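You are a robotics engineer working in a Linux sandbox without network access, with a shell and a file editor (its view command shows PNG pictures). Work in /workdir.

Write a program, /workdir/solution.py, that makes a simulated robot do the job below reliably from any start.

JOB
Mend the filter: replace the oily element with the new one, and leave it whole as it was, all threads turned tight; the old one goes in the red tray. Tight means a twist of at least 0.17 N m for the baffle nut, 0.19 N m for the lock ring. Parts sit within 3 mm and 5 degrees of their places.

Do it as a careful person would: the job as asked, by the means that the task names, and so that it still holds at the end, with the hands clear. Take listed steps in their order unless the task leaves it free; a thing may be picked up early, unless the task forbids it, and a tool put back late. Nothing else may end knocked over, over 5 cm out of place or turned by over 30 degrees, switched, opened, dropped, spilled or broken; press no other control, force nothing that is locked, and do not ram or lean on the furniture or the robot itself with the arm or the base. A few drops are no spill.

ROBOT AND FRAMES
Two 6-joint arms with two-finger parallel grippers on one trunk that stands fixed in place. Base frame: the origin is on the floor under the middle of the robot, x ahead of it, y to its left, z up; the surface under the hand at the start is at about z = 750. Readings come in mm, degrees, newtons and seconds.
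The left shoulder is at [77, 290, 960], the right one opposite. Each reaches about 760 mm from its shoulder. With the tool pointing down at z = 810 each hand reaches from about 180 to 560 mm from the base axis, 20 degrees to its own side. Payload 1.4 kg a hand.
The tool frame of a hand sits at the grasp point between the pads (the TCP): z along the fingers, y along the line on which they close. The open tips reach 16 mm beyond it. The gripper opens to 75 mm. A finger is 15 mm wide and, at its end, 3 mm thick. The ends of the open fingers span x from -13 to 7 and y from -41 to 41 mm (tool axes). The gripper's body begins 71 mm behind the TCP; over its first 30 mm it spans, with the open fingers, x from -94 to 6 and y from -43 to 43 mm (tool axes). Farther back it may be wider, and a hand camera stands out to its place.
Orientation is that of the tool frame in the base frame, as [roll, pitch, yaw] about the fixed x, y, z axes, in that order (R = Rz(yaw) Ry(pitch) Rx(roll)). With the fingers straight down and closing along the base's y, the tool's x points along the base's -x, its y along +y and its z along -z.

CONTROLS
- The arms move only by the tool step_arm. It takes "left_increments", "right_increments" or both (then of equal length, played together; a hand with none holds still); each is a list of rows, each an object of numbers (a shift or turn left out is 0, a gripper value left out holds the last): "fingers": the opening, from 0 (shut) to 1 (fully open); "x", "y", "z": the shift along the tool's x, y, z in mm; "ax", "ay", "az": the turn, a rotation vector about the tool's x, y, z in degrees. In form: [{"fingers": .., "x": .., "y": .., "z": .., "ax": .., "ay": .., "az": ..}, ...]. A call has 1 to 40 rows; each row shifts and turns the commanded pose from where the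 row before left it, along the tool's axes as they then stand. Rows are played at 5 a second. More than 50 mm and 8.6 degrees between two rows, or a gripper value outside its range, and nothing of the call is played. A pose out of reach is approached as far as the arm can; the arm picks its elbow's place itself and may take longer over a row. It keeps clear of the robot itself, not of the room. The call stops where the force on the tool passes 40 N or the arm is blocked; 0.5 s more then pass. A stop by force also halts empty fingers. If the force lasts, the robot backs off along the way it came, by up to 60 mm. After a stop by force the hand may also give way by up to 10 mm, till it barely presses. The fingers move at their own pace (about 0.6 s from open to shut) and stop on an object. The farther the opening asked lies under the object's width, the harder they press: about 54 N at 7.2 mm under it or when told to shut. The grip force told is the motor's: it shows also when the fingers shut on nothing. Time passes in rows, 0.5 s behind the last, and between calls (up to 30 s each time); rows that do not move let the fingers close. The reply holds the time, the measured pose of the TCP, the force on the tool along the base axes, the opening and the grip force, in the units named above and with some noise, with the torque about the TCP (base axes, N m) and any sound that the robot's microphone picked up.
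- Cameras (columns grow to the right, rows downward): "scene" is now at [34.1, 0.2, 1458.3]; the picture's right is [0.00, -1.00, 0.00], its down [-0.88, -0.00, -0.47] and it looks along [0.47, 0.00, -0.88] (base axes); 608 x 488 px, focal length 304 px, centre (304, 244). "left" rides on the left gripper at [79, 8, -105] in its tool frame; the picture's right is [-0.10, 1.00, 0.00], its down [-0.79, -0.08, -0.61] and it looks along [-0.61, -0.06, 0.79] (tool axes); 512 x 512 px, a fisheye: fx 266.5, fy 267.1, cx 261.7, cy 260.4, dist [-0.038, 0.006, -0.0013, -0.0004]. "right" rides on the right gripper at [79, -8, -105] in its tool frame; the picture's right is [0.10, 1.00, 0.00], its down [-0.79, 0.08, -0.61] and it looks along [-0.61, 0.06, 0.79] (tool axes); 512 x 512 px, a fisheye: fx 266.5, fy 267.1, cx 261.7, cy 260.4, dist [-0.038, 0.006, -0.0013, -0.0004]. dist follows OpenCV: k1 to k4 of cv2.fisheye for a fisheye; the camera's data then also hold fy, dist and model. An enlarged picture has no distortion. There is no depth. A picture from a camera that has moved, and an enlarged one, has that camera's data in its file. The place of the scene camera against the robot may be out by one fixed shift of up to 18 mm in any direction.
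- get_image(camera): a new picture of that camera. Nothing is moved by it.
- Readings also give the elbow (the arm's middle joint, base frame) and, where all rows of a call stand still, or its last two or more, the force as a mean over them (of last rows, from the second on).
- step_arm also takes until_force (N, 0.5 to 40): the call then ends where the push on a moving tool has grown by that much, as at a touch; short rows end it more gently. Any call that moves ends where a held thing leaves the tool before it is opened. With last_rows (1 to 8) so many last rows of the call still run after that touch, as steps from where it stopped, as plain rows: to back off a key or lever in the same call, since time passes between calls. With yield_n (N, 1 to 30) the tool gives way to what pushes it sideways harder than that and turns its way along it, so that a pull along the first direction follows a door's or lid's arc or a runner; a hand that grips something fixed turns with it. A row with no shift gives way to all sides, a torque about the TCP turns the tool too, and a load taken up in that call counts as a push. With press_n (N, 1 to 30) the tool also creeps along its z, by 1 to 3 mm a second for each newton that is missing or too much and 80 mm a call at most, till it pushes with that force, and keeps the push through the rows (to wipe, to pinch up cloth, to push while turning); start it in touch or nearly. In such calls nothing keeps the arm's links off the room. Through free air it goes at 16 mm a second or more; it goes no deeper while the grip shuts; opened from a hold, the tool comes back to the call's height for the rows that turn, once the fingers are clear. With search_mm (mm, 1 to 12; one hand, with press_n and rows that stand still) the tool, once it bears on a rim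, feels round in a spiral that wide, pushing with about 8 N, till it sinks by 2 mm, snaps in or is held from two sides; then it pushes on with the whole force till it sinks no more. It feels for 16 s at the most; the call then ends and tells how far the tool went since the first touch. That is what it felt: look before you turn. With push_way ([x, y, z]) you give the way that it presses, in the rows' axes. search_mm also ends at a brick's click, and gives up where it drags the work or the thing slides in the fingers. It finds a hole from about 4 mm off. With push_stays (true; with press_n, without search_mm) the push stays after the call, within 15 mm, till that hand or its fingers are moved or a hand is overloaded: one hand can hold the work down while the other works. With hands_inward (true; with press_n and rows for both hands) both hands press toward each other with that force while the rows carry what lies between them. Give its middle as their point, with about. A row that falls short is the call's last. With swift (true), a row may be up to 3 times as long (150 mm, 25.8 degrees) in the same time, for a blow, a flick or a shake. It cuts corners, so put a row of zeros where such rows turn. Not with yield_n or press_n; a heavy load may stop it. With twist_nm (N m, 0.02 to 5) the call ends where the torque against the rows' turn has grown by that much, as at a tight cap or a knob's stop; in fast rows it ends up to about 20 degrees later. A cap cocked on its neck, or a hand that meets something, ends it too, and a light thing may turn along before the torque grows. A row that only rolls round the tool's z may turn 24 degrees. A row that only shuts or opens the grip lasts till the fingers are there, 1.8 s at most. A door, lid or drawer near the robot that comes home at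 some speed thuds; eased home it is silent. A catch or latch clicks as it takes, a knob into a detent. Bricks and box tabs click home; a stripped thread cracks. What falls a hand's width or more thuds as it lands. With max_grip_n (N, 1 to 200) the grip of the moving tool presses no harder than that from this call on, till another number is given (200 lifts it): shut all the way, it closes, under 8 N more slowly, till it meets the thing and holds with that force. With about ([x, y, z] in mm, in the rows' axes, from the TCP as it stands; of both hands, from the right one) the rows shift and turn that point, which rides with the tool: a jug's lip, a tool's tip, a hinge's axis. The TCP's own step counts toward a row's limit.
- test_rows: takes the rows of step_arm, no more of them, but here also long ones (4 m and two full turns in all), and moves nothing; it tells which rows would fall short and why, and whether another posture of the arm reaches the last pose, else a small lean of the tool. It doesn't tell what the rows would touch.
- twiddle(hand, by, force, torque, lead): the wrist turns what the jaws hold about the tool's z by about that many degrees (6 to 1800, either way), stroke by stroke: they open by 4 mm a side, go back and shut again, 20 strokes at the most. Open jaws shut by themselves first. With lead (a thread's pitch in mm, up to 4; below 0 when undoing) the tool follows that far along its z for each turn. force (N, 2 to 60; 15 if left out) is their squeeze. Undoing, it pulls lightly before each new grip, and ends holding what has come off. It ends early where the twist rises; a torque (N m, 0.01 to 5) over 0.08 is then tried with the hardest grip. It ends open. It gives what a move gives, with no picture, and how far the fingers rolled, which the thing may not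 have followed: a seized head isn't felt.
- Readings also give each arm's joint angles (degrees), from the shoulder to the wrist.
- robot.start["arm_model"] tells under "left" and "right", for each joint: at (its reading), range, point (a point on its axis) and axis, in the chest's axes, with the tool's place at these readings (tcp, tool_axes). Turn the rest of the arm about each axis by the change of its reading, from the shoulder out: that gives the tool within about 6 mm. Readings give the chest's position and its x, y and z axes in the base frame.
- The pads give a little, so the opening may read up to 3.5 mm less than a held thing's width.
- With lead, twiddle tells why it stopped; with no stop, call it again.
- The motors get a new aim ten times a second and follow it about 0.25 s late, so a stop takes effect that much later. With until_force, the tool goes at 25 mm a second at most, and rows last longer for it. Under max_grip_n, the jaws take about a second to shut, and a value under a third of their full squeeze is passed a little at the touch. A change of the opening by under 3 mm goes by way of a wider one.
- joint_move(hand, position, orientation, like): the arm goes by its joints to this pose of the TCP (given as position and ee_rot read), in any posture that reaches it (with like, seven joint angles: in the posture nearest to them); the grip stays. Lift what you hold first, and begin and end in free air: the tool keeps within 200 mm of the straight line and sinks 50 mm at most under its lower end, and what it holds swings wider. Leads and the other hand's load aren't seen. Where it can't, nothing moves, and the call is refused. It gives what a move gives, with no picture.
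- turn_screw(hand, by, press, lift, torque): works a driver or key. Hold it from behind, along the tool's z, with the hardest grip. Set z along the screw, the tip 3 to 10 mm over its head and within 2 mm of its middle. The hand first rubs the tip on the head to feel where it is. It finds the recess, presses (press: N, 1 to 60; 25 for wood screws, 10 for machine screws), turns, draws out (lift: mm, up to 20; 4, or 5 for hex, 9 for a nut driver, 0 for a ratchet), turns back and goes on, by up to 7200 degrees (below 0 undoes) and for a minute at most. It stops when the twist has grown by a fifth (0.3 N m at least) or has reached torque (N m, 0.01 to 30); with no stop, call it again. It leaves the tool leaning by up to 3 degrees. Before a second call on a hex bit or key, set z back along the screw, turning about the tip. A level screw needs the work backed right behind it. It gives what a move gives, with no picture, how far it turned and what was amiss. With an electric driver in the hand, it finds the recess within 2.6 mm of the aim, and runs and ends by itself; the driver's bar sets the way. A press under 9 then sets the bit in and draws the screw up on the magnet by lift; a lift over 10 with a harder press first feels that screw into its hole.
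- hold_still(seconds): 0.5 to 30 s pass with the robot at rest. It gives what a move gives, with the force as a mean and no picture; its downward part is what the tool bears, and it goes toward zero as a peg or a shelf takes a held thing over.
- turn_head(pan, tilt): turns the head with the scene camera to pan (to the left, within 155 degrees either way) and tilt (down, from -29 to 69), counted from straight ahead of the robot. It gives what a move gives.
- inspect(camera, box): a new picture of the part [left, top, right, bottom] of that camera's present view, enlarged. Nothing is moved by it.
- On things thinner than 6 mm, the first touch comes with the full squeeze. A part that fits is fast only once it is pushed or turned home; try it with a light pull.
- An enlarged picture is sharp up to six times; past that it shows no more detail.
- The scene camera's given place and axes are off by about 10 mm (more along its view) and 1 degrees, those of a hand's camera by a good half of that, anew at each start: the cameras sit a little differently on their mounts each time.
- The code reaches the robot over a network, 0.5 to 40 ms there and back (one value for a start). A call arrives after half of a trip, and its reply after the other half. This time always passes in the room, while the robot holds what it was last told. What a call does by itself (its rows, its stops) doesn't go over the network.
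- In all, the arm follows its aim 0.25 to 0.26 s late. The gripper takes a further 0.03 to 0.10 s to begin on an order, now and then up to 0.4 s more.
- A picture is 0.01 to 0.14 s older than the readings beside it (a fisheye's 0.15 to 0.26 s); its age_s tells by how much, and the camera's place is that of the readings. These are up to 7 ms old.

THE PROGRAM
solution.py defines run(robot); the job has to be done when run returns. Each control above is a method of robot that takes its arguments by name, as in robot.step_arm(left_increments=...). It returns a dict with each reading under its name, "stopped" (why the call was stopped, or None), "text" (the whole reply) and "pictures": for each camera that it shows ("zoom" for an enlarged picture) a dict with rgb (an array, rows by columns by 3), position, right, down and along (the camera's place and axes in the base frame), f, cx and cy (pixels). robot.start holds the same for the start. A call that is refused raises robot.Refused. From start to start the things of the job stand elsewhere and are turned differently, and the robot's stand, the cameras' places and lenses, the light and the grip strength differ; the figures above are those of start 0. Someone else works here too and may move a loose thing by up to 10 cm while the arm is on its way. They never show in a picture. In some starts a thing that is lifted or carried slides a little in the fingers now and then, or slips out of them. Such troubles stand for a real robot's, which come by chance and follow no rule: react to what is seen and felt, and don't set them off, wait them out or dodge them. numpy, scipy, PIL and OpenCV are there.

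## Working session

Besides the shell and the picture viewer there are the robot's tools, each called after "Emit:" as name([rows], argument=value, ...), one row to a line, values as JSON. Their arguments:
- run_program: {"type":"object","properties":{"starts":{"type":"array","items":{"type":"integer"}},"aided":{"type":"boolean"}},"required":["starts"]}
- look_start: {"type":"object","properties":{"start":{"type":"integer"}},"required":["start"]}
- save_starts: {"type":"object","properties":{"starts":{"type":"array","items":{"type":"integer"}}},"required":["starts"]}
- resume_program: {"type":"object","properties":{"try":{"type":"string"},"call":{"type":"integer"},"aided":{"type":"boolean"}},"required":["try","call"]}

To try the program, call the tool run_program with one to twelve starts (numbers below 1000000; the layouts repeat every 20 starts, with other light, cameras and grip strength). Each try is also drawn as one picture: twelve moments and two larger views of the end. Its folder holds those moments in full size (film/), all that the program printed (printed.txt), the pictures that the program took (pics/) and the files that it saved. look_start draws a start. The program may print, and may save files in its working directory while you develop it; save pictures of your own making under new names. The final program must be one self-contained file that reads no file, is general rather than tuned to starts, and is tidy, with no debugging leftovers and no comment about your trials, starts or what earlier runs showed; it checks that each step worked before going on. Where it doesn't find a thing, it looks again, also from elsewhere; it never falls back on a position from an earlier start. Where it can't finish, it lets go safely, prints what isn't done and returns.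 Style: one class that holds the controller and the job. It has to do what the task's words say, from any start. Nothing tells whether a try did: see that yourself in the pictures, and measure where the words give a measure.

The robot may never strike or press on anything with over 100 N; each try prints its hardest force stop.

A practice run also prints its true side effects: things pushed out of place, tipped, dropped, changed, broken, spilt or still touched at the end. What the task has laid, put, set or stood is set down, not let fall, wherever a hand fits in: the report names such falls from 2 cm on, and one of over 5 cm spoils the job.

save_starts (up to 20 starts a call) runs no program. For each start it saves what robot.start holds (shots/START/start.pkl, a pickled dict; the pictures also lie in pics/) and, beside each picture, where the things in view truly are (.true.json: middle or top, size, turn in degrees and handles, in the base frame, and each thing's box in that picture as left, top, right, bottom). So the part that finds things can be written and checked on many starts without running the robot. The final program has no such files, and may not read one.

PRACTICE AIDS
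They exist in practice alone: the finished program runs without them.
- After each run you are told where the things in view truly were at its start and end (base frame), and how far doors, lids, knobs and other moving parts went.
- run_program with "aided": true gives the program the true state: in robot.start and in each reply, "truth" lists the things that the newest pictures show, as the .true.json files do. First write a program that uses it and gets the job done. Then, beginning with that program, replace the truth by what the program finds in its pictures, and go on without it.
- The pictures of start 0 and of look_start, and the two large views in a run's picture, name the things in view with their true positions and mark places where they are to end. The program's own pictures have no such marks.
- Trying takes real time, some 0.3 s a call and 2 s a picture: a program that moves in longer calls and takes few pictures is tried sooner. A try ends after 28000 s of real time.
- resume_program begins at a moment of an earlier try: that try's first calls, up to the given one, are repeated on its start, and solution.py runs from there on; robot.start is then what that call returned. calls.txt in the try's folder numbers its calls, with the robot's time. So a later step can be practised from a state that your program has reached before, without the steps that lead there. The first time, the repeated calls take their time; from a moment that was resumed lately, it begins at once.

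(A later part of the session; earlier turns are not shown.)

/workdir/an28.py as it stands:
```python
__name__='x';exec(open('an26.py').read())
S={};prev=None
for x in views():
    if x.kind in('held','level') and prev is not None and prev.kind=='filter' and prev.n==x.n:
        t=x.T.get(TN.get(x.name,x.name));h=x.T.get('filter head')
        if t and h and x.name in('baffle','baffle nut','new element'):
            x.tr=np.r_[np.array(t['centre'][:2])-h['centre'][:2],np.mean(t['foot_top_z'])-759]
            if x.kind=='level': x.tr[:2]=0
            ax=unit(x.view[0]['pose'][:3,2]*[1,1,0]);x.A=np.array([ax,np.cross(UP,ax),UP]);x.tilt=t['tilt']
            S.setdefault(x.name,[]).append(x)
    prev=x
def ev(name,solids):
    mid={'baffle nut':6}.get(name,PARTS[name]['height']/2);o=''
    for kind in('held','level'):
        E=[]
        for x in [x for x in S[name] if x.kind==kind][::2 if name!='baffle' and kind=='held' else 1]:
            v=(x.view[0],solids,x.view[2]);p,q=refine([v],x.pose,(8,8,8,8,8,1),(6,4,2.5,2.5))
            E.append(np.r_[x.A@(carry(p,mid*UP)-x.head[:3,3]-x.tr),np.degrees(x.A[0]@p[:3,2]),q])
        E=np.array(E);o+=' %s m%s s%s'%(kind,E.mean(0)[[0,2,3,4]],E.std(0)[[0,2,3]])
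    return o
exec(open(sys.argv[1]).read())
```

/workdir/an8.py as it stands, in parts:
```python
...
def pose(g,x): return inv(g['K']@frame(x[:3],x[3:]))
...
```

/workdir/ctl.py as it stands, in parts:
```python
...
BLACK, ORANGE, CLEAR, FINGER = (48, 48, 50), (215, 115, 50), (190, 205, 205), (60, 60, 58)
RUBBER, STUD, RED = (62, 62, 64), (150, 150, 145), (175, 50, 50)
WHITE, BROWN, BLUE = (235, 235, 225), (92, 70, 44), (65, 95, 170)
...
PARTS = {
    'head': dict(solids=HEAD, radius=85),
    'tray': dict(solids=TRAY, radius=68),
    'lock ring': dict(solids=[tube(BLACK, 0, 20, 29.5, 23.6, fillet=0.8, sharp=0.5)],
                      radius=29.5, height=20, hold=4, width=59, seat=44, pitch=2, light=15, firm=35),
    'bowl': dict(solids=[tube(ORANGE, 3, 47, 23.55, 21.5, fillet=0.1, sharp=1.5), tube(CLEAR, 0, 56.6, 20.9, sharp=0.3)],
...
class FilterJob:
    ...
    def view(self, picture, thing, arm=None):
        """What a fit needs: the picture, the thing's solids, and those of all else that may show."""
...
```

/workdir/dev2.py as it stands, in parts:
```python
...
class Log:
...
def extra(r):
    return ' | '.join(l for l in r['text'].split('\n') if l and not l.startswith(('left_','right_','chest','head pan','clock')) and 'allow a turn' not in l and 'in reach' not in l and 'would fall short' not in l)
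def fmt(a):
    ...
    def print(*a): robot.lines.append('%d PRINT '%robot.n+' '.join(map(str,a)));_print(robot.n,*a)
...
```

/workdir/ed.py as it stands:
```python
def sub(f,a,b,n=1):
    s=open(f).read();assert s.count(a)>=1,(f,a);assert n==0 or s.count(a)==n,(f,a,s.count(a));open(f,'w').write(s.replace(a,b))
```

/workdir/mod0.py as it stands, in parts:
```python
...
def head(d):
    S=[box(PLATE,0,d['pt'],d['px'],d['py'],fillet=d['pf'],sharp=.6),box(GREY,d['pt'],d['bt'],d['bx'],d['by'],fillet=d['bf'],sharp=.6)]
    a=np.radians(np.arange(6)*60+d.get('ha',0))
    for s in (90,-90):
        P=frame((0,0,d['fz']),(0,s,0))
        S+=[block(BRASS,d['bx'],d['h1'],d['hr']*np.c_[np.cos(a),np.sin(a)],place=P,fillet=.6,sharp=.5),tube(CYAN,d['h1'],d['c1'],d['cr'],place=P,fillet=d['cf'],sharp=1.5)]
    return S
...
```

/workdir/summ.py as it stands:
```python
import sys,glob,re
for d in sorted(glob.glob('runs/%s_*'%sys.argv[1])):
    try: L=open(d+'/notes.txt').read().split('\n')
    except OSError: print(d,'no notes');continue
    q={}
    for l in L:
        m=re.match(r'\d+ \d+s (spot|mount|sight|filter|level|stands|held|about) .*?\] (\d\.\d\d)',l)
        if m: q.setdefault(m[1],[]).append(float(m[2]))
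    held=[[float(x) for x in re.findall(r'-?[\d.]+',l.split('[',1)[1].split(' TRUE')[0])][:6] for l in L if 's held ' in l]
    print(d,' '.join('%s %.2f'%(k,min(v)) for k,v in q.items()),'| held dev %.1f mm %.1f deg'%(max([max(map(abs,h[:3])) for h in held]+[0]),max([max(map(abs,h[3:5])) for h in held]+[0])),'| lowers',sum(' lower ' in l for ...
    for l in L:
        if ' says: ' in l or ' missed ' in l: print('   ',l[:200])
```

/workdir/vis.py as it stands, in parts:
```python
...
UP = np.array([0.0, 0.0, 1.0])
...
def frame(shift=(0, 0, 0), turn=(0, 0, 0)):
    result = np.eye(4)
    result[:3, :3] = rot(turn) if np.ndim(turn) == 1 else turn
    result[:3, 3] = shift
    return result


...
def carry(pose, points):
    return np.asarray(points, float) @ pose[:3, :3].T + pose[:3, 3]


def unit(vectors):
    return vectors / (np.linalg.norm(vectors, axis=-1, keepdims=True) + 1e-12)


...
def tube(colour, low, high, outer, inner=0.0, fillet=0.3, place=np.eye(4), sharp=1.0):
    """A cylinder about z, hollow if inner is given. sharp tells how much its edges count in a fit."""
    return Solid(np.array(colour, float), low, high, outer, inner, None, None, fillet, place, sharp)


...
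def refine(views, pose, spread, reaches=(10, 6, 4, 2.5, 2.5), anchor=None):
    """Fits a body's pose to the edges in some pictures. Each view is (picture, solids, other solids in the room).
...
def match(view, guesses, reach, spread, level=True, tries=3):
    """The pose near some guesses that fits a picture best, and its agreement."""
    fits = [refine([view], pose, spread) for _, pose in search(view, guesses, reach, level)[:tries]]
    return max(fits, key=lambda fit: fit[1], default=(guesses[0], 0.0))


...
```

```bash
cd /workdir; mkdir -p bak/v029; cp vis.py ctl.py see.py job.py bak/v029/; python3 summ.py 029 | cut -c1-220; grep -v stroke runs/029_start101/notes.txt | sed -n '/put in the new/,$p' | cut -c1-200 | head -30
```

```text
runs/029_start100 spot 0.76 mount 0.87 sight 0.84 filter 0.78 level 0.76 held 0.68 stands 0.69 | held dev 1.1 mm 1.8 deg | lowers 9
runs/029_start101 spot 0.75 mount 0.96 sight 0.86 filter 0.80 level 0.78 held 0.68 stands 0.69 | held dev 0.7 mm 1.3 deg | lowers 60
    220 step_arm says: stops so far: 1, the hardest at 40 N | stopped in row 1 (left hand): the force on the tool passed its limit at 40 N (the readings are from after the stop); the commanded pose is now
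    221 step_arm says: stops so far: 1, the hardest at 40 N
    222 hold_still says: stops so far: 1, the hardest at 40 N
    225 step_arm says: stops so far: 1, the hardest at 40 N
    227 step_arm says: stops so far: 1, the hardest at 40 N
    228 step_arm says: stops so far: 1, the hardest at 40 N
    229 hold_still says: stops so far: 1, the hardest at 40 N
    231 step_arm says: stops so far: 1, the hardest at 40 N
    232 hold_still says: stops so far: 1, the hardest at 40 N
    234 step_arm says: stops so far: 1, the hardest at 40 N
    235 step_arm says: stops so far: 1, the hardest at 40 N
    236 hold_still says: stops so far: 1, the hardest at 40 N
    238 step_arm says: stops so far: 1, the hardest at 40 N
    239 hold_still says: stops so far: 1, the hardest at 40 N
    241 step_arm says: stops so far: 1, the hardest at 40 N
    242 hold_still says: stops so far: 1, the hardest at 40 N
    244 step_arm says: stops so far: 1, the hardest at 40 N
    245 hold_still says: stops so far: 1, the hardest at 40 N
    247 step_arm says: stops so far: 1, the hardest at 40 N
    248 hold_still says: stops so far: 1, the hardest at 40 N
    250 step_arm says: stops so far: 1, the hardest at 40 N
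    251 hold_still says: stops so far: 1, the hardest at 40 N
    253 step_arm says: stops so far: 1, the hardest at 40 N
    254 step_arm says: stops so far: 1, the hardest at 40 N
    255 step_arm says: stops so far: 1, the hardest at 40 N
    256 hold_still says: stops so far: 1, the hardest at 40 N
    258 step_arm says: stops so far: 1, the hardest at 40 N
    259 step_arm says: stops so far: 1, the hardest at 40 N
    260 step_arm says: stops so far: 1, the hardest at 40 N
    261 step_arm says: stops so far: 1, the hardest at 40 N
    262 step_arm says: stops so far: 1, the hardest at 40 N
    263 step_arm says: stops so far: 1, the hardest at 40 N
    264 step_arm says: stops so far: 1, the hardest at 40 N
    265 step_arm says: stops so far: 1, the hardest at 40 N
    266 hold_still says: stops so far: 1, the hardest at 40 N
    268 step_arm says: stops so far: 1, the hardest at 40 N
    269 hold_still says: stops so far: 1, the hardest at 40 N
    271 step_arm says: stops so far: 1, the hardest at 40 N
    272 hold_still says: stops so far: 1, the hardest at 40 N
    274 step_arm says: stops so far: 1, the hardest at 40 N
    275 step_arm says: stops so far: 1, the hardest at 40 N
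    276 step_arm says: stops so far: 1, the hardest at 40 N
    277 step_arm says: stops so far: 1, the hardest at 40 N
    278 hold_still says: stops so far: 1, the hardest at 40 N
    281 step_arm says: stops so far: 1, the hardest at 40 N
    283 step_arm says: stops so far: 1, the hardest at 40 N
    284 step_arm says: stops so far: 1, the hardest at 40 N
    285 hold_still says: stops so far: 1, the hardest at 40 N
    287 step_arm says: stops so far: 1, the hardest at 40 N
    288 step_arm says: stops so far: 1, the hardest at 40 N
    289 step_arm says: stops so far: 1, the hardest at 40 N
    290 step_arm says: stops so far: 1, the hardest at 40 N
    291 step_arm says: stops so far: 1, the hardest at 40 N
    292 step_arm says: stops so far: 1, the hardest at 40 N
    293 step_arm says: stops so far: 1, the hardest at 40 N
    294 step_arm says: stops so far: 1, the hardest at 40 N
    295 hold_still says: stops so far: 1, the hardest at 40 N
    297 step_arm says: stops so far: 1, the hardest at 40 N
    298 hold_still says: stops so far: 1, the hardest at 40 N
    300 step_arm says: stops so far: 1, the hardest at 40 N
    301 hold_still says: stops so far: 1, the hardest at 40 N
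    303 step_arm says: stops so far: 1, the hardest at 40 N
    304 hold_still says: stops so far: 1, the hardest at 40 N
    306 step_arm says: stops so far: 1, the hardest at 40 N
    307 step_arm says: stops so far: 1, the hardest at 40 N
    308 step_arm says: stops so far: 1, the hardest at 40 N
    309 hold_still says: stops so far: 1, the hardest at 40 N
    311 step_arm says: stops so far: 1, the hardest at 40 N
    312 step_arm says: stops so far: 1, the hardest at 40 N
    313 step_arm says: stops so far: 1, the hardest at 40 N
    314 hold_still says: stops so far: 1, the hardest at 40 N
    316 step_arm says: stops so far: 1, the hardest at 40 N
    317 step_arm says: stops so far: 1, the hardest at 40 N
    318 step_arm says: stops so far: 1, the hardest at 40 N
    319 hold_still says: stops so far: 1, the hardest at 40 N
    321 step_arm says: stops so far: 1, the hardest at 40 N
    322 step_arm says: stops so far: 1, the hardest at 40 N
    323 step_arm says: stops so far: 1, the hardest at 40 N
    324 hold_still says: stops so far: 1, the hardest at 40 N
    326 step_arm says: stops so far: 1, the hardest at 40 N
    327 step_arm says: stops so far: 1, the hardest at 40 N
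    328 step_arm says: stops so far: 1, the hardest at 40 N
    329 hold_still says: stops so far: 1, the hardest at 40 N
    331 step_arm says: stops so far: 1, the hardest at 40 N
    332 step_arm says: stops so far: 1, the hardest at 40 N
    333 step_arm says: stops so far: 1, the hardest at 40 N
    334 hold_still says: stops so far: 1, the hardest at 40 N
    336 step_arm says: stops so far: 1, the hardest at 40 N
    337 hold_still says: stops so far: 1, the hardest at 40 N
    339 step_arm says: stops so far: 1, the hardest at 40 N
    340 hold_still says: stops so far: 1, the hardest at 40 N
    342 step_arm says: stops so far: 1, the hardest at 40 N
    343 step_arm says: stops so far: 1, the hardest at 40 N
    344 step_arm says: stops so far: 1, the hardest at 40 N
    345 hold_still says: stops so far: 1, the hardest at 40 N
    347 step_arm says: stops so far: 1, the hardest at 40 N
    348 step_arm says: stops so far: 1, the hardest at 40 N
    349 step_arm says: stops so far: 1, the hardest at 40 N
    350 hold_still says: stops so far: 1, the hardest at 40 N
    352 step_arm says: stops so far: 1, the hardest at 40 N
    353 step_arm says: stops so far: 1, the hardest at 40 N
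    354 step_arm says: stops so far: 1, the hardest at 40 N
    355 hold_still says: stops so far: 1, the hardest at 40 N
    357 step_arm says: stops so far: 1, the hardest at 40 N
    358 step_arm says: stops so far: 1, the hardest at 40 N
    359 step_arm says: stops so far: 1, the hardest at 40 N
    360 hold_still says: stops so far: 1, the hardest at 40 N
    362 step_arm says: stops so far: 1, the hardest at 40 N
    363 step_arm says: stops so far: 1, the hardest at 40 N
    364 step_arm says: stops so far: 1, the hardest at 40 N
    365 hold_still says: stops so far: 1, the hardest at 40 N
    367 step_arm says: stops so far: 1, the hardest at 40 N
    368 step_arm says: stops so far: 1, the hardest at 40 N
    369 step_arm says: stops so far: 1, the hardest at 40 N
    370 hold_still says: stops so far: 1, the hardest at 40 N
    372 step_arm says: stops so far: 1, the hardest at 40 N
    373 hold_still says: stops so far: 1, the hardest at 40 N
    375 step_arm says: stops so far: 1, the hardest at 40 N
    376 hold_still says: stops so far: 1, the hardest at 40 N
    378 step_arm says: stops so far: 1, the hardest at 40 N
    379 step_arm says: stops so far: 1, the hardest at 40 N
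    380 step_arm says: stops so far: 1, the hardest at 40 N
    381 hold_still says: stops so far: 1, the hardest at 40 N
    383 step_arm says: stops so far: 1, the hardest at 40 N
    384 step_arm says: stops so far: 1, the hardest at 40 N
    385 step_arm says: stops so far: 1, the hardest at 40 N
    386 hold_still says: stops so far: 1, the hardest at 40 N
    388 step_arm says: stops so far: 1, the hardest at 40 N
    389 step_arm says: stops so far: 1, the hardest at 40 N
    390 step_arm says: stops so far: 1, the hardest at 40 N
    391 hold_still says: stops so far: 1, the hardest at 40 N
    393 step_arm says: stops so far: 1, the hardest at 40 N
    394 step_arm says: stops so far: 1, the hardest at 40 N
    395 step_arm says: stops so far: 1, the hardest at 40 N
    396 hold_still says: stops so far: 1, the hardest at 40 N
    398 step_arm says: stops so far: 1, the hardest at 40 N
    399 step_arm says: stops so far: 1, the hardest at 40 N
    400 step_arm says: stops so far: 1, the hardest at 40 N
    401 hold_still says: stops so far: 1, the hardest at 40 N
    403 step_arm says: stops so far: 1, the hardest at 40 N
    404 step_arm says: stops so far: 1, the hardest at 40 N
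    405 step_arm says: stops so far: 1, the hardest at 40 N
    406 hold_still says: stops so far: 1, the hardest at 40 N
    408 step_arm says: stops so far: 1, the hardest at 40 N
    409 hold_still says: stops so far: 1, the hardest at 40 N
    411 step_arm says: stops so far: 1, the hardest at 40 N
    412 hold_still says: stops so far: 1, the hardest at 40 N
    414 step_arm says: stops so far: 1, the hardest at 40 N
    415 step_arm says: stops so far: 1, the hardest at 40 N
    416 step_arm says: stops so far: 1, the hardest at 40 N
    417 hold_still says: stops so far: 1, the hardest at 40 N
    419 step_arm says: stops so far: 1, the hardest at 40 N
    420 step_arm says: stops so far: 1, the hardest at 40 N
    421 step_arm says: stops so far: 1, the hardest at 40 N
    422 hold_still says: stops so far: 1, the hardest at 40 N
    424 step_arm says: stops so far: 1, the hardest at 40 N
    425 step_arm says: stops so far: 1, the hardest at 40 N
    426 step_arm says: stops so far: 1, the hardest at 40 N
    427 hold_still says: stops so far: 1, the hardest at 40 N
    429 step_arm says: stops so far: 1, the hardest at 40 N
    430 step_arm says: stops so far: 1, the hardest at 40 N
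    431 step_arm says: stops so far: 1, the hardest at 40 N
    432 hold_still says: stops so far: 1, the hardest at 40 N
    434 step_arm says: stops so far: 1, the hardest at 40 N
    435 step_arm says: stops so far: 1, the hardest at 40 N
    436 step_arm says: stops so far: 1, the hardest at 40 N
    437 hold_still says: stops so far: 1, the hardest at 40 N
    439 step_arm says: stops so far: 1, the hardest at 40 N
    440 step_arm says: stops so far: 1, the hardest at 40 N
    441 step_arm says: stops so far: 1, the hardest at 40 N
    442 hold_still says: stops so far: 1, the hardest at 40 N
    444 step_arm says: stops so far: 1, the hardest at 40 N
    445 hold_still says: stops so far: 1, the hardest at 40 N
    447 step_arm says: stops so far: 1, the hardest at 40 N
    448 hold_still says: stops so far: 1, the hardest at 40 N
    450 step_arm says: stops so far: 1, the hardest at 40 N
    451 step_arm says: stops so far: 1, the hardest at 40 N
    452 step_arm says: stops so far: 1, the hardest at 40 N
    453 hold_still says: stops so far: 1, the hardest at 40 N
    455 step_arm says: stops so far: 1, the hardest at 40 N
    456 step_arm says: stops so far: 1, the hardest at 40 N
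    457 step_arm says: stops so far: 1, the hardest at 40 N
    458 hold_still says: stops so far: 1, the hardest at 40 N
    460 step_arm says: stops so far: 1, the hardest at 40 N
    461 step_arm says: stops so far: 1, the hardest at 40 N
    462 step_arm says: stops so far: 1, the hardest at 40 N
    463 hold_still says: stops so far: 1, the hardest at 40 N
    465 step_arm says: stops so far: 1, the hardest at 40 N
    466 step_arm says: stops so far: 1, the hardest at 40 N
    467 step_arm says: stops so far: 1, the hardest at 40 N
    468 hold_still says: stops so far: 1, the hardest at 40 N
    470 step_arm says: stops so far: 1, the hardest at 40 N
    471 step_arm says: stops so far: 1, the hardest at 40 N
    472 step_arm says: stops so far: 1, the hardest at 40 N
    473 hold_still says: stops so far: 1, the hardest at 40 N
    475 step_arm says: stops so far: 1, the hardest at 40 N
    476 step_arm says: stops so far: 1, the hardest at 40 N
    477 step_arm says: stops so far: 1, the hardest at 40 N
    478 hold_still says: stops so far: 1, the hardest at 40 N
    480 step_arm says: stops so far: 1, the hardest at 40 N
    481 hold_still says: stops so far: 1, the hardest at 40 N
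    483 step_arm says: stops so far: 1, the hardest at 40 N
    484 hold_still says: stops so far: 1, the hardest at 40 N
    486 step_arm says: stops so far: 1, the hardest at 40 N
    487 step_arm says: stops so far: 1, the hardest at 40 N
    488 step_arm says: stops so far: 1, the hardest at 40 N
    489 hold_still says: stops so far: 1, the hardest at 40 N
    491 step_arm says: stops so far: 1, the hardest at 40 N
    492 step_arm says: stops so far: 1, the hardest at 40 N
    493 step_arm says: stops so far: 1, the hardest at 40 N
    494 hold_still says: stops so far: 1, the hardest at 40 N
    496 step_arm says: stops so far: 1, the hardest at 40 N
    497 step_arm says: stops so far: 1, the hardest at 40 N
    498 step_arm says: stops so far: 1, the hardest at 40 N
    499 hold_still says: stops so far: 1, the hardest at 40 N
    501 step_arm says: stops so far: 1, the hardest at 40 N
    502 step_arm says: stops so far: 1, the hardest at 40 N
    503 step_arm says: stops so far: 1, the hardest at 40 N
    504 hold_still says: stops so far: 1, the hardest at 40 N
    506 step_arm says: stops so far: 1, the hardest at 40 N
    507 step_arm says: stops so far: 1, the hardest at 40 N
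    508 step_arm says: stops so far: 1, the hardest at 40 N
    509 hold_still says: stops so far: 1, the hardest at 40 N
    511 step_arm says: stops so far: 1, the hardest at 40 N
    512 step_arm says: stops so far: 1, the hardest at 40 N
    513 step_arm says: stops so far: 1, the hardest at 40 N
    514 hold_still says: stops so far: 1, the hardest at 40 N
    516 step_arm says: stops so far: 1, the hardest at 40 N
    517 hold_still says: stops so far: 1, the hardest at 40 N
    519 step_arm says: stops so far: 1, the hardest at 40 N
    520 hold_still says: stops so far: 1, the hardest at 40 N
    522 step_arm says: stops so far: 1, the hardest at 40 N
    523 step_arm says: stops so far: 1, the hardest at 40 N
    524 step_arm says: stops so far: 1, the hardest at 40 N
    525 hold_still says: stops so far: 1, the hardest at 40 N
    527 step_arm says: stops so far: 1, the hardest at 40 N
    528 step_arm says: stops so far: 1, the hardest at 40 N
    529 step_arm says: stops so far: 1, the hardest at 40 N
    530 hold_still says: stops so far: 1, the hardest at 40 N
    532 step_arm says: stops so far: 1, the hardest at 40 N
    533 step_arm says: stops so far: 1, the hardest at 40 N
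    534 step_arm says: stops so far: 1, the hardest at 40 N
    535 hold_still says: stops so far: 1, the hardest at 40 N
    537 step_arm says: stops so far: 1, the hardest at 40 N
    538 step_arm says: stops so far: 1, the hardest at 40 N
    539 step_arm says: stops so far: 1, the hardest at 40 N
    540 hold_still says: stops so far: 1, the hardest at 40 N
    542 step_arm says: stops so far: 1, the hardest at 40 N
    543 step_arm says: stops so far: 1, the hardest at 40 N
    544 step_arm says: stops so far: 1, the hardest at 40 N
    545 hold_still says: stops so far: 1, the hardest at 40 N
    547 step_arm says: stops so far: 1, the hardest at 40 N
    548 step_arm says: stops so far: 1, the hardest at 40 N
    549 step_arm says: stops so far: 1, the hardest at 40 N
    550 hold_still says: stops so far: 1, the hardest at 40 N
    552 step_arm says: stops so far: 1, the hardest at 40 N
    553 hold_still says: stops so far: 1, the hardest at 40 N
    555 step_arm says: stops so far: 1, the hardest at 40 N
    556 hold_still says: stops so far: 1, the hardest at 40 N
    558 step_arm says: stops so far: 1, the hardest at 40 N
    559 step_arm says: stops so far: 1, the hardest at 40 N
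    560 step_arm says: stops so far: 1, the hardest at 40 N
    561 hold_still says: stops so far: 1, the hardest at 40 N
    563 step_arm says: stops so far: 1, the hardest at 40 N
    564 step_arm says: stops so far: 1, the hardest at 40 N
    565 step_arm says: stops so far: 1, the hardest at 40 N
    566 hold_still says: stops so far: 1, the hardest at 40 N
    568 step_arm says: stops so far: 1, the hardest at 40 N
    569 step_arm says: stops so far: 1, the hardest at 40 N
    570 step_arm says: stops so far: 1, the hardest at 40 N
    571 hold_still says: stops so far: 1, the hardest at 40 N
    573 step_arm says: stops so far: 1, the hardest at 40 N
    574 step_arm says: stops so far: 1, the hardest at 40 N
    575 step_arm says: stops so far: 1, the hardest at 40 N
    576 hold_still says: stops so far: 1, the hardest at 40 N
    578 step_arm says: stops so far: 1, the hardest at 40 N
    579 step_arm says: stops so far: 1, the hardest at 40 N
    580 step_arm says: stops so far: 1, the hardest at 40 N
    581 hold_still says: stops so far: 1, the hardest at 40 N
    583 step_arm says: stops so far: 1, the hardest at 40 N
    584 step_arm says: stops so far: 1, the hardest at 40 N
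    585 step_arm says: stops so far: 1, the hardest at 40 N
    586 hold_still says: stops so far: 1, the hardest at 40 N
    588 step_arm says: stops so far: 1, the hardest at 40 N
    589 hold_still says: stops so far: 1, the hardest at 40 N
    591 step_arm says: stops so far: 1, the hardest at 40 N
    592 hold_still says: stops so far: 1, the hardest at 40 N
    594 step_arm says: stops so far: 1, the hardest at 40 N
    595 step_arm says: stops so far: 1, the hardest at 40 N
    596 step_arm says: stops so far: 1, the hardest at 40 N
    597 hold_still says: stops so far: 1, the hardest at 40 N
    599 step_arm says: stops so far: 1, the hardest at 40 N
    600 step_arm says: stops so far: 1, the hardest at 40 N
    601 step_arm says: stops so far: 1, the hardest at 40 N
    602 hold_still says: stops so far: 1, the hardest at 40 N
    604 step_arm says: stops so far: 1, the hardest at 40 N
    605 step_arm says: stops so far: 1, the hardest at 40 N
    606 step_arm says: stops so far: 1, the hardest at 40 N
    607 hold_still says: stops so far: 1, the hardest at 40 N
    609 step_arm says: stops so far: 1, the hardest at 40 N
    610 step_arm says: stops so far: 1, the hardest at 40 N
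    611 step_arm says: stops so far: 1, the hardest at 40 N
    612 hold_still says: stops so far: 1, the hardest at 40 N
    614 step_arm says: stops so far: 1, the hardest at 40 N
    615 step_arm says: stops so far: 1, the hardest at 40 N
    616 step_arm says: stops so far: 1, the hardest at 40 N
    617 hold_still says: stops so far: 1, the hardest at 40 N
    619 step_arm says: stops so far: 1, the hardest at 40 N
    620 step_arm says: stops so far: 1, the hardest at 40 N
    621 step_arm says: stops so far: 1, the hardest at 40 N
    622 hold_still says: stops so far: 1, the hardest at 40 N
    624 step_arm says: stops so far: 1, the hardest at 40 N
    625 hold_still says: stops so far: 1, the hardest at 40 N
    627 step_arm says: stops so far: 1, the hardest at 40 N
    628 hold_still says: stops so far: 1, the hardest at 40 N
    630 step_arm says: stops so far: 1, the hardest at 40 N
    631 step_arm says: stops so far: 1, the hardest at 40 N
    632 step_arm says: stops so far: 1, the hardest at 40 N
    633 hold_still says: stops so far: 1, the hardest at 40 N
    635 step_arm says: stops so far: 1, the hardest at 40 N
    636 step_arm says: stops so far: 1, the hardest at 40 N
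    637 step_arm says: stops so far: 1, the hardest at 40 N
    638 hold_still says: stops so far: 1, the hardest at 40 N
    640 step_arm says: stops so far: 1, the hardest at 40 N
    641 step_arm says: stops so far: 1, the hardest at 40 N
    642 step_arm says: stops so far: 1, the hardest at 40 N
    643 hold_still says: stops so far: 1, the hardest at 40 N
    645 step_arm says: stops so far: 1, the hardest at 40 N
    646 step_arm says: stops so far: 1, the hardest at 40 N
    647 step_arm says: stops so far: 1, the hardest at 40 N
    648 hold_still says: stops so far: 1, the hardest at 40 N
    650 step_arm says: stops so far: 1, the hardest at 40 N
    651 step_arm says: stops so far: 1, the hardest at 40 N
    652 step_arm says: stops so far: 1, the hardest at 40 N
    653 hold_still says: stops so far: 1, the hardest at 40 N
    655 step_arm says: stops so far: 1, the hardest at 40 N
    656 step_arm says: stops so far: 1, the hardest at 40 N
    660 step_arm says: stops so far: 1, the hardest at 40 N
    661 hold_still says: stops so far: 1, the hardest at 40 N
    663 step_arm says: stops so far: 1, the hardest at 40 N
    664 step_arm says: stops so far: 1, the hardest at 40 N
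    665 step_arm says: stops so far: 1, the hardest at 40 N
    666 step_arm says: stops so far: 1, the hardest at 40 N
    667 hold_still says: stops so far: 1, the hardest at 40 N
    669 step_arm says: stops so far: 1, the hardest at 40 N
    671 step_arm says: stops so far: 1, the hardest at 40 N
    672 step_arm says: stops so far: 1, the hardest at 40 N
runs/029_start102 spot 0.77 mount 0.98 sight 0.82 filter 0.76 level 0.70 held 0.60 stands 0.44 about 0.86 | held dev 2.1 mm 2.6 deg | lowers 8
runs/029_start108 spot 0.77 mount 0.94 sight 0.86 filter 0.79 level 0.72 held 0.64 stands 0.78 | held dev 1.2 mm 6.3 deg | lowers 10
runs/029_start109 spot 0.78 mount 0.92 sight 0.77 filter 0.74 level 0.72 held 0.73 stands 0.72 | held dev 0.8 mm 1.0 deg | lowers 12
    93 226s missed bowl 45.30
runs/029_start111 spot 0.73 mount 0.94 sight 0.88 filter 0.81 level 0.75 held 0.57 stands 0.08 about 0.98 | held dev 1.7 mm 8.9 deg | lowers 9
runs/029_start112 spot 0.77 mount 0.86 sight 0.87 filter 0.78 level 0.75 held 0.71 stands 0.71 | held dev 2.0 mm 1.0 deg | lowers 8
runs/029_start113 spot 0.73 mount 0.91 sight 0.87 filter 0.77 level 0.70 held 0.64 stands 0.71 | held dev 2.6 mm 1.3 deg | lowers 9
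runs/029_start115 spot 0.74 mount 0.91 sight 0.87 filter 0.77 level 0.70 held 0.73 stands 0.79 | held dev 1.8 mm 1.9 deg | lowers 8
    454 step_arm says: left hand out of reach, approached as far as the arm can: row 1 (row 1: the arm can't take that pose from this posture; short by 0.0 mm and 3.0 degrees)
runs/029_start116 spot 0.74 mount 0.73 sight 0.85 filter 0.76 level 0.76 held 0.60 stands 0.66 | held dev 2.7 mm 1.6 deg | lowers 9
runs/029_start118 spot 0.80 mount 0.89 sight 0.84 filter 0.80 level 0.58 held 0.73 stands 0.04 about 0.85 | held dev 1.3 mm 1.8 deg | lowers 9
runs/029_start119 spot 0.74 mount 0.86 sight 0.83 filter 0.80 level 0.77 held 0.64 stands 0.72 | held dev 1.7 mm 8.9 deg | lowers 8
279 668s STEP put in the new element
281 step_arm says: stops so far: 1, the hardest at 40 N
283 step_arm says: stops so far: 1, the hardest at 40 N
284 step_arm says: stops so far: 1, the hardest at 40 N
285 hold_still says: stops so far: 1, the hardest at 40 N
286 678s stands new element [354.4 209.9 759.8][  0.3  -0.3 -25.4] 0.91 TRUE [364.0, 214.0, 0.0] tilt 0 rel [ -2. 149.] est rel [ -4.8 149.9   0.8]
287 step_arm says: stops so far: 1, the hardest at 40 N
288 step_arm says: stops so far: 1, the hardest at 40 N
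289 step_arm says: stops so far: 1, the hardest at 40 N
290 step_arm says: stops so far: 1, the hardest at 40 N
291 step_arm says: stops so far: 1, the hardest at 40 N
292 step_arm says: stops so far: 1, the hardest at 40 N
292 703s grip new element [-0.9 -0.4 -0.5][ 0.1 -0.3 -0.3] 26.10
293 step_arm says: stops so far: 1, the hardest at 40 N
294 step_arm says: stops so far: 1, the hardest at 40 N
295 hold_still says: stops so far: 1, the hardest at 40 N
296 707s held new element [-0.1  0.1  0.7][ 0.4 -0.6  0. ] 0.69 TRUE [366.0, 215.0, 51.0] tilt 0 rel [  0. 150.] est rel [ -2.4 149.7  51.9]
297 step_arm says: stops so far: 1, the hardest at 40 N
298 hold_still says: stops so far: 1, the hardest at 40 N
299 712s filter left [-1.7  0.8 -0. ][0. 0. 0.] 0.90
299 712s held new element [-0.2 -0.2  0.2][0.1 0.  0. ] 0.79 TRUE [365.0, 65.0, 142.0] tilt 0 rel [-1.  0.] est rel [ -0.9   0.5 141.4]
300 step_arm says: stops so far: 1, the hardest at 40 N
301 hold_still says: stops so far: 1, the hardest at 40 N
302 716s filter left [ 0.4  0.7 -0. ][ 0.   0.  -0.1] 0.90
302 716s held new element [-0.2  0.   0.1][0.1 0.1 0. ] 0.74 TRUE [368.0, 65.0, 125.0] tilt 0 rel [2. 0.] est rel [  2.5   0.6 124.2]
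303 step_arm says: stops so far: 1, the hardest at 40 N
304 hold_still says: stops so far: 1, the hardest at 40 N
305 721s filter left [ 1.2 -0.7  0.2][0.  0.  0.1] 0.92
305 721s held new element [-0.  -0.1  0.1][ 0.2 -0.1  0. ] 0.77 TRUE [368.0, 63.0, 85.0] tilt 0 rel [ 2. -2.] est rel [ 2.5 -2.  85.2]
306 step_arm says: stops so far: 1, the hardest at 40 N
```

```bash
cd /workdir; for s in 118 111; do grep -v stroke runs/029_start$s/notes.txt | sed -n '/put the baffle nut back/,/tighten the baffle nut/p' | cut -c1-200 | head -8; done
```

```text
334 718s STEP put the baffle nut back
338 724s stands baffle nut [445.2 169.4 762.4][ 0.  0. -0.] 0.04 TRUE [380.0, 128.0, 0.0] tilt 0 rel [ 20. 122.] est rel [ 83.4 159.1   3.4]
338 PRINT Trying again: the baffle nut is not where it was.
342 727s stands baffle nut [452.6 159.1 762.4][-0. -0. -0.] 0.08 TRUE [380.0, 128.0, 0.0] tilt 0 rel [ 20. 122.] est rel [ 90.7 148.9   3.4]
345 730s about baffle nut [383.2 130.3 760.1][-0. -0.  0.] 0.85 TRUE [380.0, 128.0, 0.0] tilt 0 rel [ 20. 122.] est rel [ 21.3 120.1   1.1]
349 736s stands baffle nut [380.1 133.8 761.6][ 0.1  0.1 -0. ] 0.76 TRUE [380.0, 128.0, 0.0] tilt 0 rel [ 20. 122.] est rel [ 18.3 123.5   2.6]
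352 745s grip baffle nut [1.3 0.6 0.1][-0.1  0.1 -0.4] 24.00
356 750s held baffle nut [-0.2  0.6  0. ][ 0.7 -1.3  0. ] 0.79 TRUE [379.0, 131.0, 40.0] tilt 1 rel [ 19. 125.] est rel [ 17.6 125.4  43. ]
331 653s STEP put the baffle nut back
338 660s stands baffle nut [364.1 397.4 763.4][-0. -0.  0.] 0.10 TRUE [380.0, 348.0, 0.0] tilt 0 rel [ 8. 94.] est rel [-29.  132.8   4.4]
338 PRINT Trying again: the baffle nut is not where it was.
342 663s stands baffle nut [344.8 417.4 763.2][-0. -0.  0.] 0.08 TRUE [380.0, 348.0, 0.0] tilt 0 rel [ 8. 94.] est rel [-48.3 152.8   4.2]
347 666s about baffle nut [399.8 360.  759.7][ 0. -0.  0.] 0.98 TRUE [380.0, 348.0, 0.0] tilt 0 rel [ 8. 94.] est rel [ 6.7 95.3  0.7]
352 674s stands baffle nut [398.7 360.7 761.9][ 0.3  0.1 -0. ] 0.84 TRUE [380.0, 348.0, 0.0] tilt 0 rel [ 8. 94.] est rel [ 5.6 96.   2.9]
354 678s grip baffle nut [-0.4 -0.6  0.5][-0.1 -0.1  0.1] 23.70
358 683s held baffle nut [-0.3  0.  -0.1][-0.8  1.7  0. ] 0.66 TRUE [377.0, 349.0, 40.0] tilt 2 rel [ 5. 95.] est rel [ 1.8 97.1 43.5]
```

```bash
cd /workdir; python3 - <<'E'
from ed import sub
sub('dev2.py',"'chest','head pan','clock'","'chest','head pan','clock','stops so far'")
sub('summ.py',"""    for l in L:
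        if ' says: ' in l or ' missed ' in l: print('   ',l[:200])""","""    for l in [l for l in L if (' says: ' in l and not l.endswith(' N')) or ' missed ' in l][:6]: print('   ',l[:200])""")
E
cat > nt.sh <<'E'
# nt.sh RUN FROM TO [N]
grep -v -e stroke -e 'stops so far.*N$' runs/$1/notes.txt | awk -v a=$2 -v b=$3 '$1>=a && $1<=b' | cut -c1-190 | head -${4:-30}
E
sh nt.sh 029_start101 210 245; sh nt.sh 029_start101 305 330
```

```text
210 540s grip baffle [ 1.4 -0.3 -0.6][0.1 0.2 0.1] 32.90
214 545s held baffle [ 0.5 -0.1  0.1][-0. -0.  0.] 0.87 TRUE [365.0, 67.0, 128.0] tilt 1 rel [-1.  2.] est rel [ -1.7   1.  129.5]
217 550s held baffle [0.2 0.  0.1][ 0.  -0.2  0. ] 0.89 TRUE [340.0, 303.0, 36.0] tilt 0 rel [-26. 238.] est rel [-30.7 236.6  38. ]
219 554s down baffle [325.7 298.4 761.5][  0.5  -0.2 174.9] [-4.5, -0.2, 9.3]
220 step_arm says: stops so far: 1, the hardest at 40 N | stopped in row 1 (left hand): the force on the tool passed its limit at 40 N (the readings are from after the stop); the commanded p
223 558s stands baffle [326.1 298.8 762.7][ 0.1 -0.  -0. ] 0.91 TRUE [338.0, 304.0, 0.0] tilt 0 rel [-28. 239.] est rel [-33.1 238.8   3.7]
223 558s STEP put the oily element in the red tray
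233 570s mount right [-2.5  1.3  1.9][ 0.5  0.1 -0.3] 0.96
237 589s sight right [ -2.8 -17.9  10.2][-1.7 -0.1 -0.1] 0.92
240 592s sight right [ 2.5 -0.2 -0.3][-0.1 -0.1  0.1] 0.94
243 598s sight right [ 2.2 -0.6  0.5][ 0.2 -0.4  0.1] 0.93
305 721s filter left [ 1.2 -0.7  0.2][0.  0.  0.1] 0.92
305 721s held new element [-0.  -0.1  0.1][ 0.2 -0.1  0. ] 0.77 TRUE [368.0, 63.0, 85.0] tilt 0 rel [ 2. -2.] est rel [ 2.5 -2.  85.2]
306 725s lower new element [-2.1 -1.5 66.6][  0.2   0.3 176.5] 57.50 [0.0, -0.8, 2.2]
310 733s filter left [-0.   0.2  0.7][0. 0. 0.] 0.92
310 733s held new element [-0.1  0.   0.1][-0.1 -0.   0. ] 0.72 TRUE [364.0, 68.0, 78.0] tilt 1 rel [-2.  3.] est rel [-2.5  3.7 78.5]
311 736s lower new element [-1.6 -1.  67. ][  0.1   0.  176.4] 57.50 [1.3, -0.5, 1.1]
315 744s filter left [-0.3 -0.2 -0. ][0. 0. 0.] 0.91
315 744s held new element [-0.1  0.   0.1][ 0.2 -0.   0. ] 0.75 TRUE [369.0, 63.0, 81.0] tilt 1 rel [ 3. -2.] est rel [ 3.1 -1.3 81.4]
316 748s lower new element [-4.2 -1.1 66.2][  0.5   0.3 176.3] 57.50 [-1.9, 1.1, 3.6]
320 756s filter left [ 0.1 -0.1  0.1][0.  0.  0.1] 0.91
320 756s held new element [-0.  -0.   0.1][-0.5 -0.2  0. ] 0.69 TRUE [363.0, 67.0, 79.0] tilt 1 rel [-3.  2.] est rel [-3.5  2.  79.7]
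321 760s lower new element [-1.  -1.  66.5][  0.3  -0.  176.3] 57.50 [0.1, -0.2, 1.9]
325 768s filter left [-0.2 -0.2 -0.3][0. 0. 0.] 0.91
325 768s held new element [-0.   0.   0.1][0.3 0.  0. ] 0.74 TRUE [370.0, 61.0, 81.0] tilt 1 rel [ 4. -4.] est rel [ 4.1 -3.6 81.6]
326 772s lower new element [-5.  -1.4 66.7][  0.3   0.4 176.4] 57.50 [-0.5, -0.1, 1.2]
330 780s filter left [0.2 0.3 0.3][0. 0. 0.] 0.91
330 780s held new element [-0.  -0.1  0.1][-0.6 -0.3 -0. ] 0.69 TRUE [364.0, 67.0, 81.0] tilt 1 rel [-2.  2.] est rel [-2.6  2.5 81.1]
```

```bash
cd /workdir; cat > an30.py <<'E'
import sys,glob,re,numpy as np
np.set_printoptions(precision=1,suppress=True,linewidth=200)
S={}
for d in sorted(glob.glob('runs/%s_*'%sys.argv[1])):
    prev='';c=0
    for l in open(d+'/notes.txt'):
        m=re.match(r'(\d+) \d+s (held|stands) (.*?) \[.*\] (\d\.\d\d) TRUE \[(.*?)\] tilt (\S+) rel \[(.*?)\] est rel \[(.*?)\]',l)
        if m and float(m[4])>.5 and m[3]!='tray':
            t=np.r_[list(map(float,m[7].split())),float(m[5].split(',')[2])];e=np.array(list(map(float,m[8].split())))
            k=m[2]+('@filter' if ' filter ' in prev else '')
            c=c+1 if k=='held@filter' else c
            if not(k=='held@filter' and '101' in d): S.setdefault((k,m[3]),[]).append(e-t)
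        prev=l
for k in sorted(S):
    v=np.array(S[k]);print(k,len(v),v.mean(0),v.std(0),'z range',v[:,2].min().round(1),v[:,2].max().round(1))
E
python3 an30.py 028; python3 an30.py 029; sh nt.sh 029_start115 445 460; sh nt.sh 029_start109 88 100; sh nt.sh 029_start102 0 600 400| grep -B3 -A3 ' 0.44 TRUE'
```

```text
('held', 'baffle') 36 [0.7 0.1 0.3] [1.9 1.5 0.8] z range -1.1 2.2
('held', 'baffle nut') 36 [-0.1 -0.1  0.4] [1.7 1.8 0.9] z range -1.3 2.2
('held', 'bowl') 36 [-0.6 -0.1  1.2] [2.3 1.7 0.9] z range -0.5 3.4
('held', 'new element') 12 [0.4 2.  1.1] [1.7 1.9 0.8] z range 0.0 2.4
('held', 'oily element') 26 [ 0.6 -0.6  0.9] [2.2 1.9 0.8] z range -1.0 3.0
('held@filter', 'baffle') 24 [ 1.4 -0.5 -1.2] [0.4 0.8 0.4] z range -2.0 -0.5
('held@filter', 'baffle nut') 46 [ 2.1 -0.7 -1.4] [0.6 0.9 0.6] z range -2.7 0.2
('held@filter', 'bowl') 36 [-0.2  0.2  0.6] [0.8 0.5 0.6] z range -1.1 1.7
('held@filter', 'new element') 36 [ 0.5 -0.1 -0.3] [0.7 0.6 0.9] z range -1.7 1.7
('stands', 'baffle') 26 [-0.3  0.4  0.1] [2.  1.7 0.8] z range -1.2 2.1
('stands', 'baffle nut') 36 [-0.5 -0.8 -0.8] [1.5 1.9 1. ] z range -2.4 1.3
('stands', 'bowl') 24 [-1.9  0.9  1.2] [2.6 1.6 0.8] z range -0.5 3.0
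('stands', 'new element') 12 [-0.   1.6  1.2] [2.1 2.2 0.9] z range -0.1 3.2
('stands', 'oily element') 14 [ 0.2 -2.2  1.4] [3.1 2.2 0.8] z range 0.4 2.8
('held', 'baffle') 35 [ 0.1 -0.1  1.3] [1.8 2.9 0.7] z range 0.3 2.8
('held', 'baffle nut') 35 [-1.3  0.2  1.8] [2.4 2.2 1.2] z range 0.3 6.0
('held', 'bowl') 35 [ 0.5 -0.2  1.2] [2.9 1.7 0.6] z range -0.6 2.6
('held', 'new element') 13 [-0.1  1.6  1. ] [2.4 2.4 0.6] z range -0.3 1.9
('held', 'oily element') 24 [-0.3 -0.8  0.9] [3.6 2.9 0.9] z range -0.8 2.5
('held@filter', 'baffle') 22 [-0.3  0.1  0.7] [0.5 0.4 0.3] z range -0.3 1.4
('held@filter', 'baffle nut') 27 [-1.6  1.1  2.4] [0.9 0.8 1. ] z range 1.0 5.3
('held@filter', 'bowl') 33 [-0.1  0.2  0.4] [0.6 0.4 0.7] z range -1.0 1.6
('held@filter', 'new element') 33 [ 0.5 -0.3 -0.5] [0.7 0.6 1.2] z range -2.6 2.4
('stands', 'baffle') 23 [-0.8 -0.1  2.3] [2.2 3.5 0.8] z range 1.3 3.7
('stands', 'baffle nut') 23 [-2.8  0.7  3.3] [2.3 3.1 0.7] z range 2.2 4.8
('stands', 'bowl') 23 [-0.5  1.   1.2] [3.4 1.8 0.7] z range -0.5 2.4
('stands', 'new element') 13 [-0.6  2.1  1. ] [2.2 2.6 0.5] z range 0.3 2.2
('stands', 'oily element') 12 [-1.8 -3.   1.6] [4.8 3.1 1.3] z range -0.9 3.6
454 step_arm says: left hand out of reach, approached as far as the arm can: row 1 (row 1: the arm can't take that pose from this posture; short by 0.0 mm and 3.0 degrees)
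454 1034s tight baffle nut 0.42 -109.00
457 1037s filter left [-0.5  0.3 -0.1][-0.  -0.  -0.1] 0.84
457 1037s level baffle nut [ 0.  0. 94.][-1.   0.6  0. ] 0.79 TRUE [443.0, 98.0, 94.0] tilt 0 rel [0. 0.]
457 PRINT The baffle nut is tight: 0.42 N m at the wrist.
458 1040s STEP put back the bowl with its guard and ring
91 221s filter left [ 1.  -0.4  0.6][-0. -0.  0.] 0.83
91 221s level bowl [-0.  -0.  53.7][-0.1  0.2  0. ] 0.84 TRUE [488.0, 50.0, 54.0] tilt 0 rel [0. 0.]
93 226s missed bowl 45.30
99 245s grip bowl [-2.  -1.  -1.9][0.2 0.2 0.2] 40.80
249 535s grip oily element [ 1.6 -0.2  1.2][0.  0.2 0. ] 27.00
253 541s held oily element [-0.9 -0.1 -0.3][-1.8 -0.1 -0. ] 0.78 TRUE [310.0, 144.0, 132.0] tilt 0 rel [0. 2.] est rel [  0.7   0.9 132.5]
257 548s stands tray [440.4 -59.  767. ][  0.1  -0.4 132.7] 0.51 TRUE [448.0, -56.0, 0.0] tilt 0 rel [ 138. -198.] est rel [ 122.1 -203.1    8. ]
260 551s stands tray [440.9 -64.9 760.8][  0.    0.1 132.2] 0.44 TRUE [448.0, -56.0, 0.0] tilt 0 rel [ 138. -198.] est rel [ 122.6 -209.     1.8]
263 556s about tray [447.1 -61.9 763. ][  0.1  -0.  132.2] 0.86 TRUE [448.0, -56.0, 0.0] tilt 0 rel [ 138. -198.] est rel [ 128.8 -206.     4. ]
266 565s stands tray [450.1 -56.7 760.7][ -0.1   0.4 132.4] 0.69 TRUE [448.0, -56.0, 0.0] tilt 0 rel [ 138. -198.] est rel [ 131.8 -200.9    1.7]
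269 567s held oily element [-0.  -0.1 -0. ][-0.1  0.1  0. ] 0.68 TRUE [449.0, -55.0, 49.0] tilt 1 rel [ 139. -197.] est rel [ 132.1 -200.6   51.4]
```

```bash
cd /workdir; cat > t2.py <<'E'
def ev3(name,solids):
    mid={'baffle nut':6}.get(name,PARTS[name]['height']/2);o=''
    X=[x for x in S[name] if x.kind=='held'];seen=set();X=[x for x in X if not(x.d in seen or seen.add(x.d))]
    for off in(-3,0,3):
        E=[]
        for x in X:
            v=(x.view[0],solids,x.view[2]);ray=unit(x.pose[:3,3]-x.view[0]['pose'][:3,3])
            e=carry(x.pose,mid*UP)-x.head[:3,3]-x.tr
            p=frame(ray*(off-e@ray))@x.pose
            for _ in range(3): p,q=refine([v],p,(2,2,.3,6,6,1))
            E.append(np.r_[x.A@(carry(p,mid*UP)-x.head[:3,3]-x.tr),np.degrees(x.A[0]@p[:3,2]),q])
        E=np.array(E);o+=' | %d m%s s%s'%(off,E.mean(0)[[0,2,3,4]],E.std(0)[[0,2]])
    return o
for r,f,ri,lo,hi in ((12.3,.3,3.9,3.8,11.7),(11.9,.3,3.6,4.2,12),(12.1,.3,3.75,4,11.85),(12.2,.3,3.7,4,12)):
    print('nut',r,f,ri,lo,hi,ev3('baffle nut',[tube(BLACK,0,lo,7),tube(RUBBER,lo,hi,r,ri,fillet=f)]))
for r,f,ri,hi in ((16.8,.6,3.6,8),(16.9,.5,3.65,8)):
    print('baffle',r,f,ri,ev3('baffle',[tube(BLUE,0,hi,r,ri,fillet=f)]))
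E
time python3 an28.py t2.py; cat an24.py
```

```text
nut 12.3 0.3 3.9 3.8 11.7  | -3 m[-1.76  2.37  4.17  0.81] s[0.31 0.25] | 0 m[0.4  0.27 1.64 0.81] s[0.29 0.23] | 3 m[ 2.49 -1.77 -1.32  0.85] s[0.24 0.3 ]
nut 11.9 0.3 3.6 4.2 12  | -3 m[-2.22  2.42  1.34  0.76] s[0.3  0.28] | 0 m[-0.08  0.37 -1.76  0.82] s[0.24 0.3 ] | 3 m[ 2.01 -1.64 -4.13  0.84] s[0.29 0.25]
nut 12.1 0.3 3.75 4 11.85  | -3 m[-2.01  2.42  2.87  0.78] s[0.32 0.24] | 0 m[0.14 0.33 0.06 0.79] s[0.23 0.31] | 3 m[ 2.26 -1.69 -2.93  0.85] s[0.26 0.27]
nut 12.2 0.3 3.7 4 12  | -3 m[-2.06  2.38  4.18  0.8 ] s[0.33 0.23] | 0 m[0.12 0.26 1.55 0.8 ] s[0.28 0.25] | 3 m[ 2.22 -1.75 -1.43  0.85] s[0.23 0.3 ]
baffle 16.8 0.6 3.6  | -3 m[-1.46  1.78  1.36  0.83] s[0.37 0.21] | 0 m[ 0.05  0.13 -0.63  0.91] s[0.25 0.3 ] | 3 m[ 1.77 -1.65 -2.46  0.88] s[0.24 0.32]
baffle 16.9 0.5 3.65  | -3 m[-1.46  1.8   2.05  0.8 ] s[0.35 0.22] | 0 m[ 0.23 -0.04 -0.02  0.9 ] s[0.3  0.25] | 3 m[ 1.81 -1.71 -1.84  0.92] s[0.22 0.34]
exec(open('off2.py').read())
import pickle
d=sys.argv[1];D=[]
raw=FilterJob.play
def play(J,arm,aims):
    a0=arm.angles.copy();aim0=arm.aim.copy();raw(J,arm,aims)
    D.append((J.robot.n,arm.side,a0,aim0,np.array(aims),arm.angles.copy(),J.reading[arm.side+'_contact_force'],sys._getframe(1).f_code.co_name,[t.name for t in J.borne_by(arm.side)],J.gap(arm)))
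FilterJob.play=play
_print=print;print=lambda *a:None
J,o=replay(d)
V=[]
for x in o:
    if x.kind in('held','stands','level','filter'):
        p={k:v for k,v in x.view[0].items() if not isinstance(k,tuple)};p['rgb']=cv2.imencode('.png',p['rgb'])[1]
        V.append((x.n,x.kind,x.name,(p,[tuple(t) for t in x.view[1]],[tuple(t) for t in x.view[2]]),x.pose,x.q,x.T,x.head))
pickle.dump((D,V),open(d+'/views.pkl','wb'))
real	0m33.128s
user	0m33.035s
sys	0m0.212s
```

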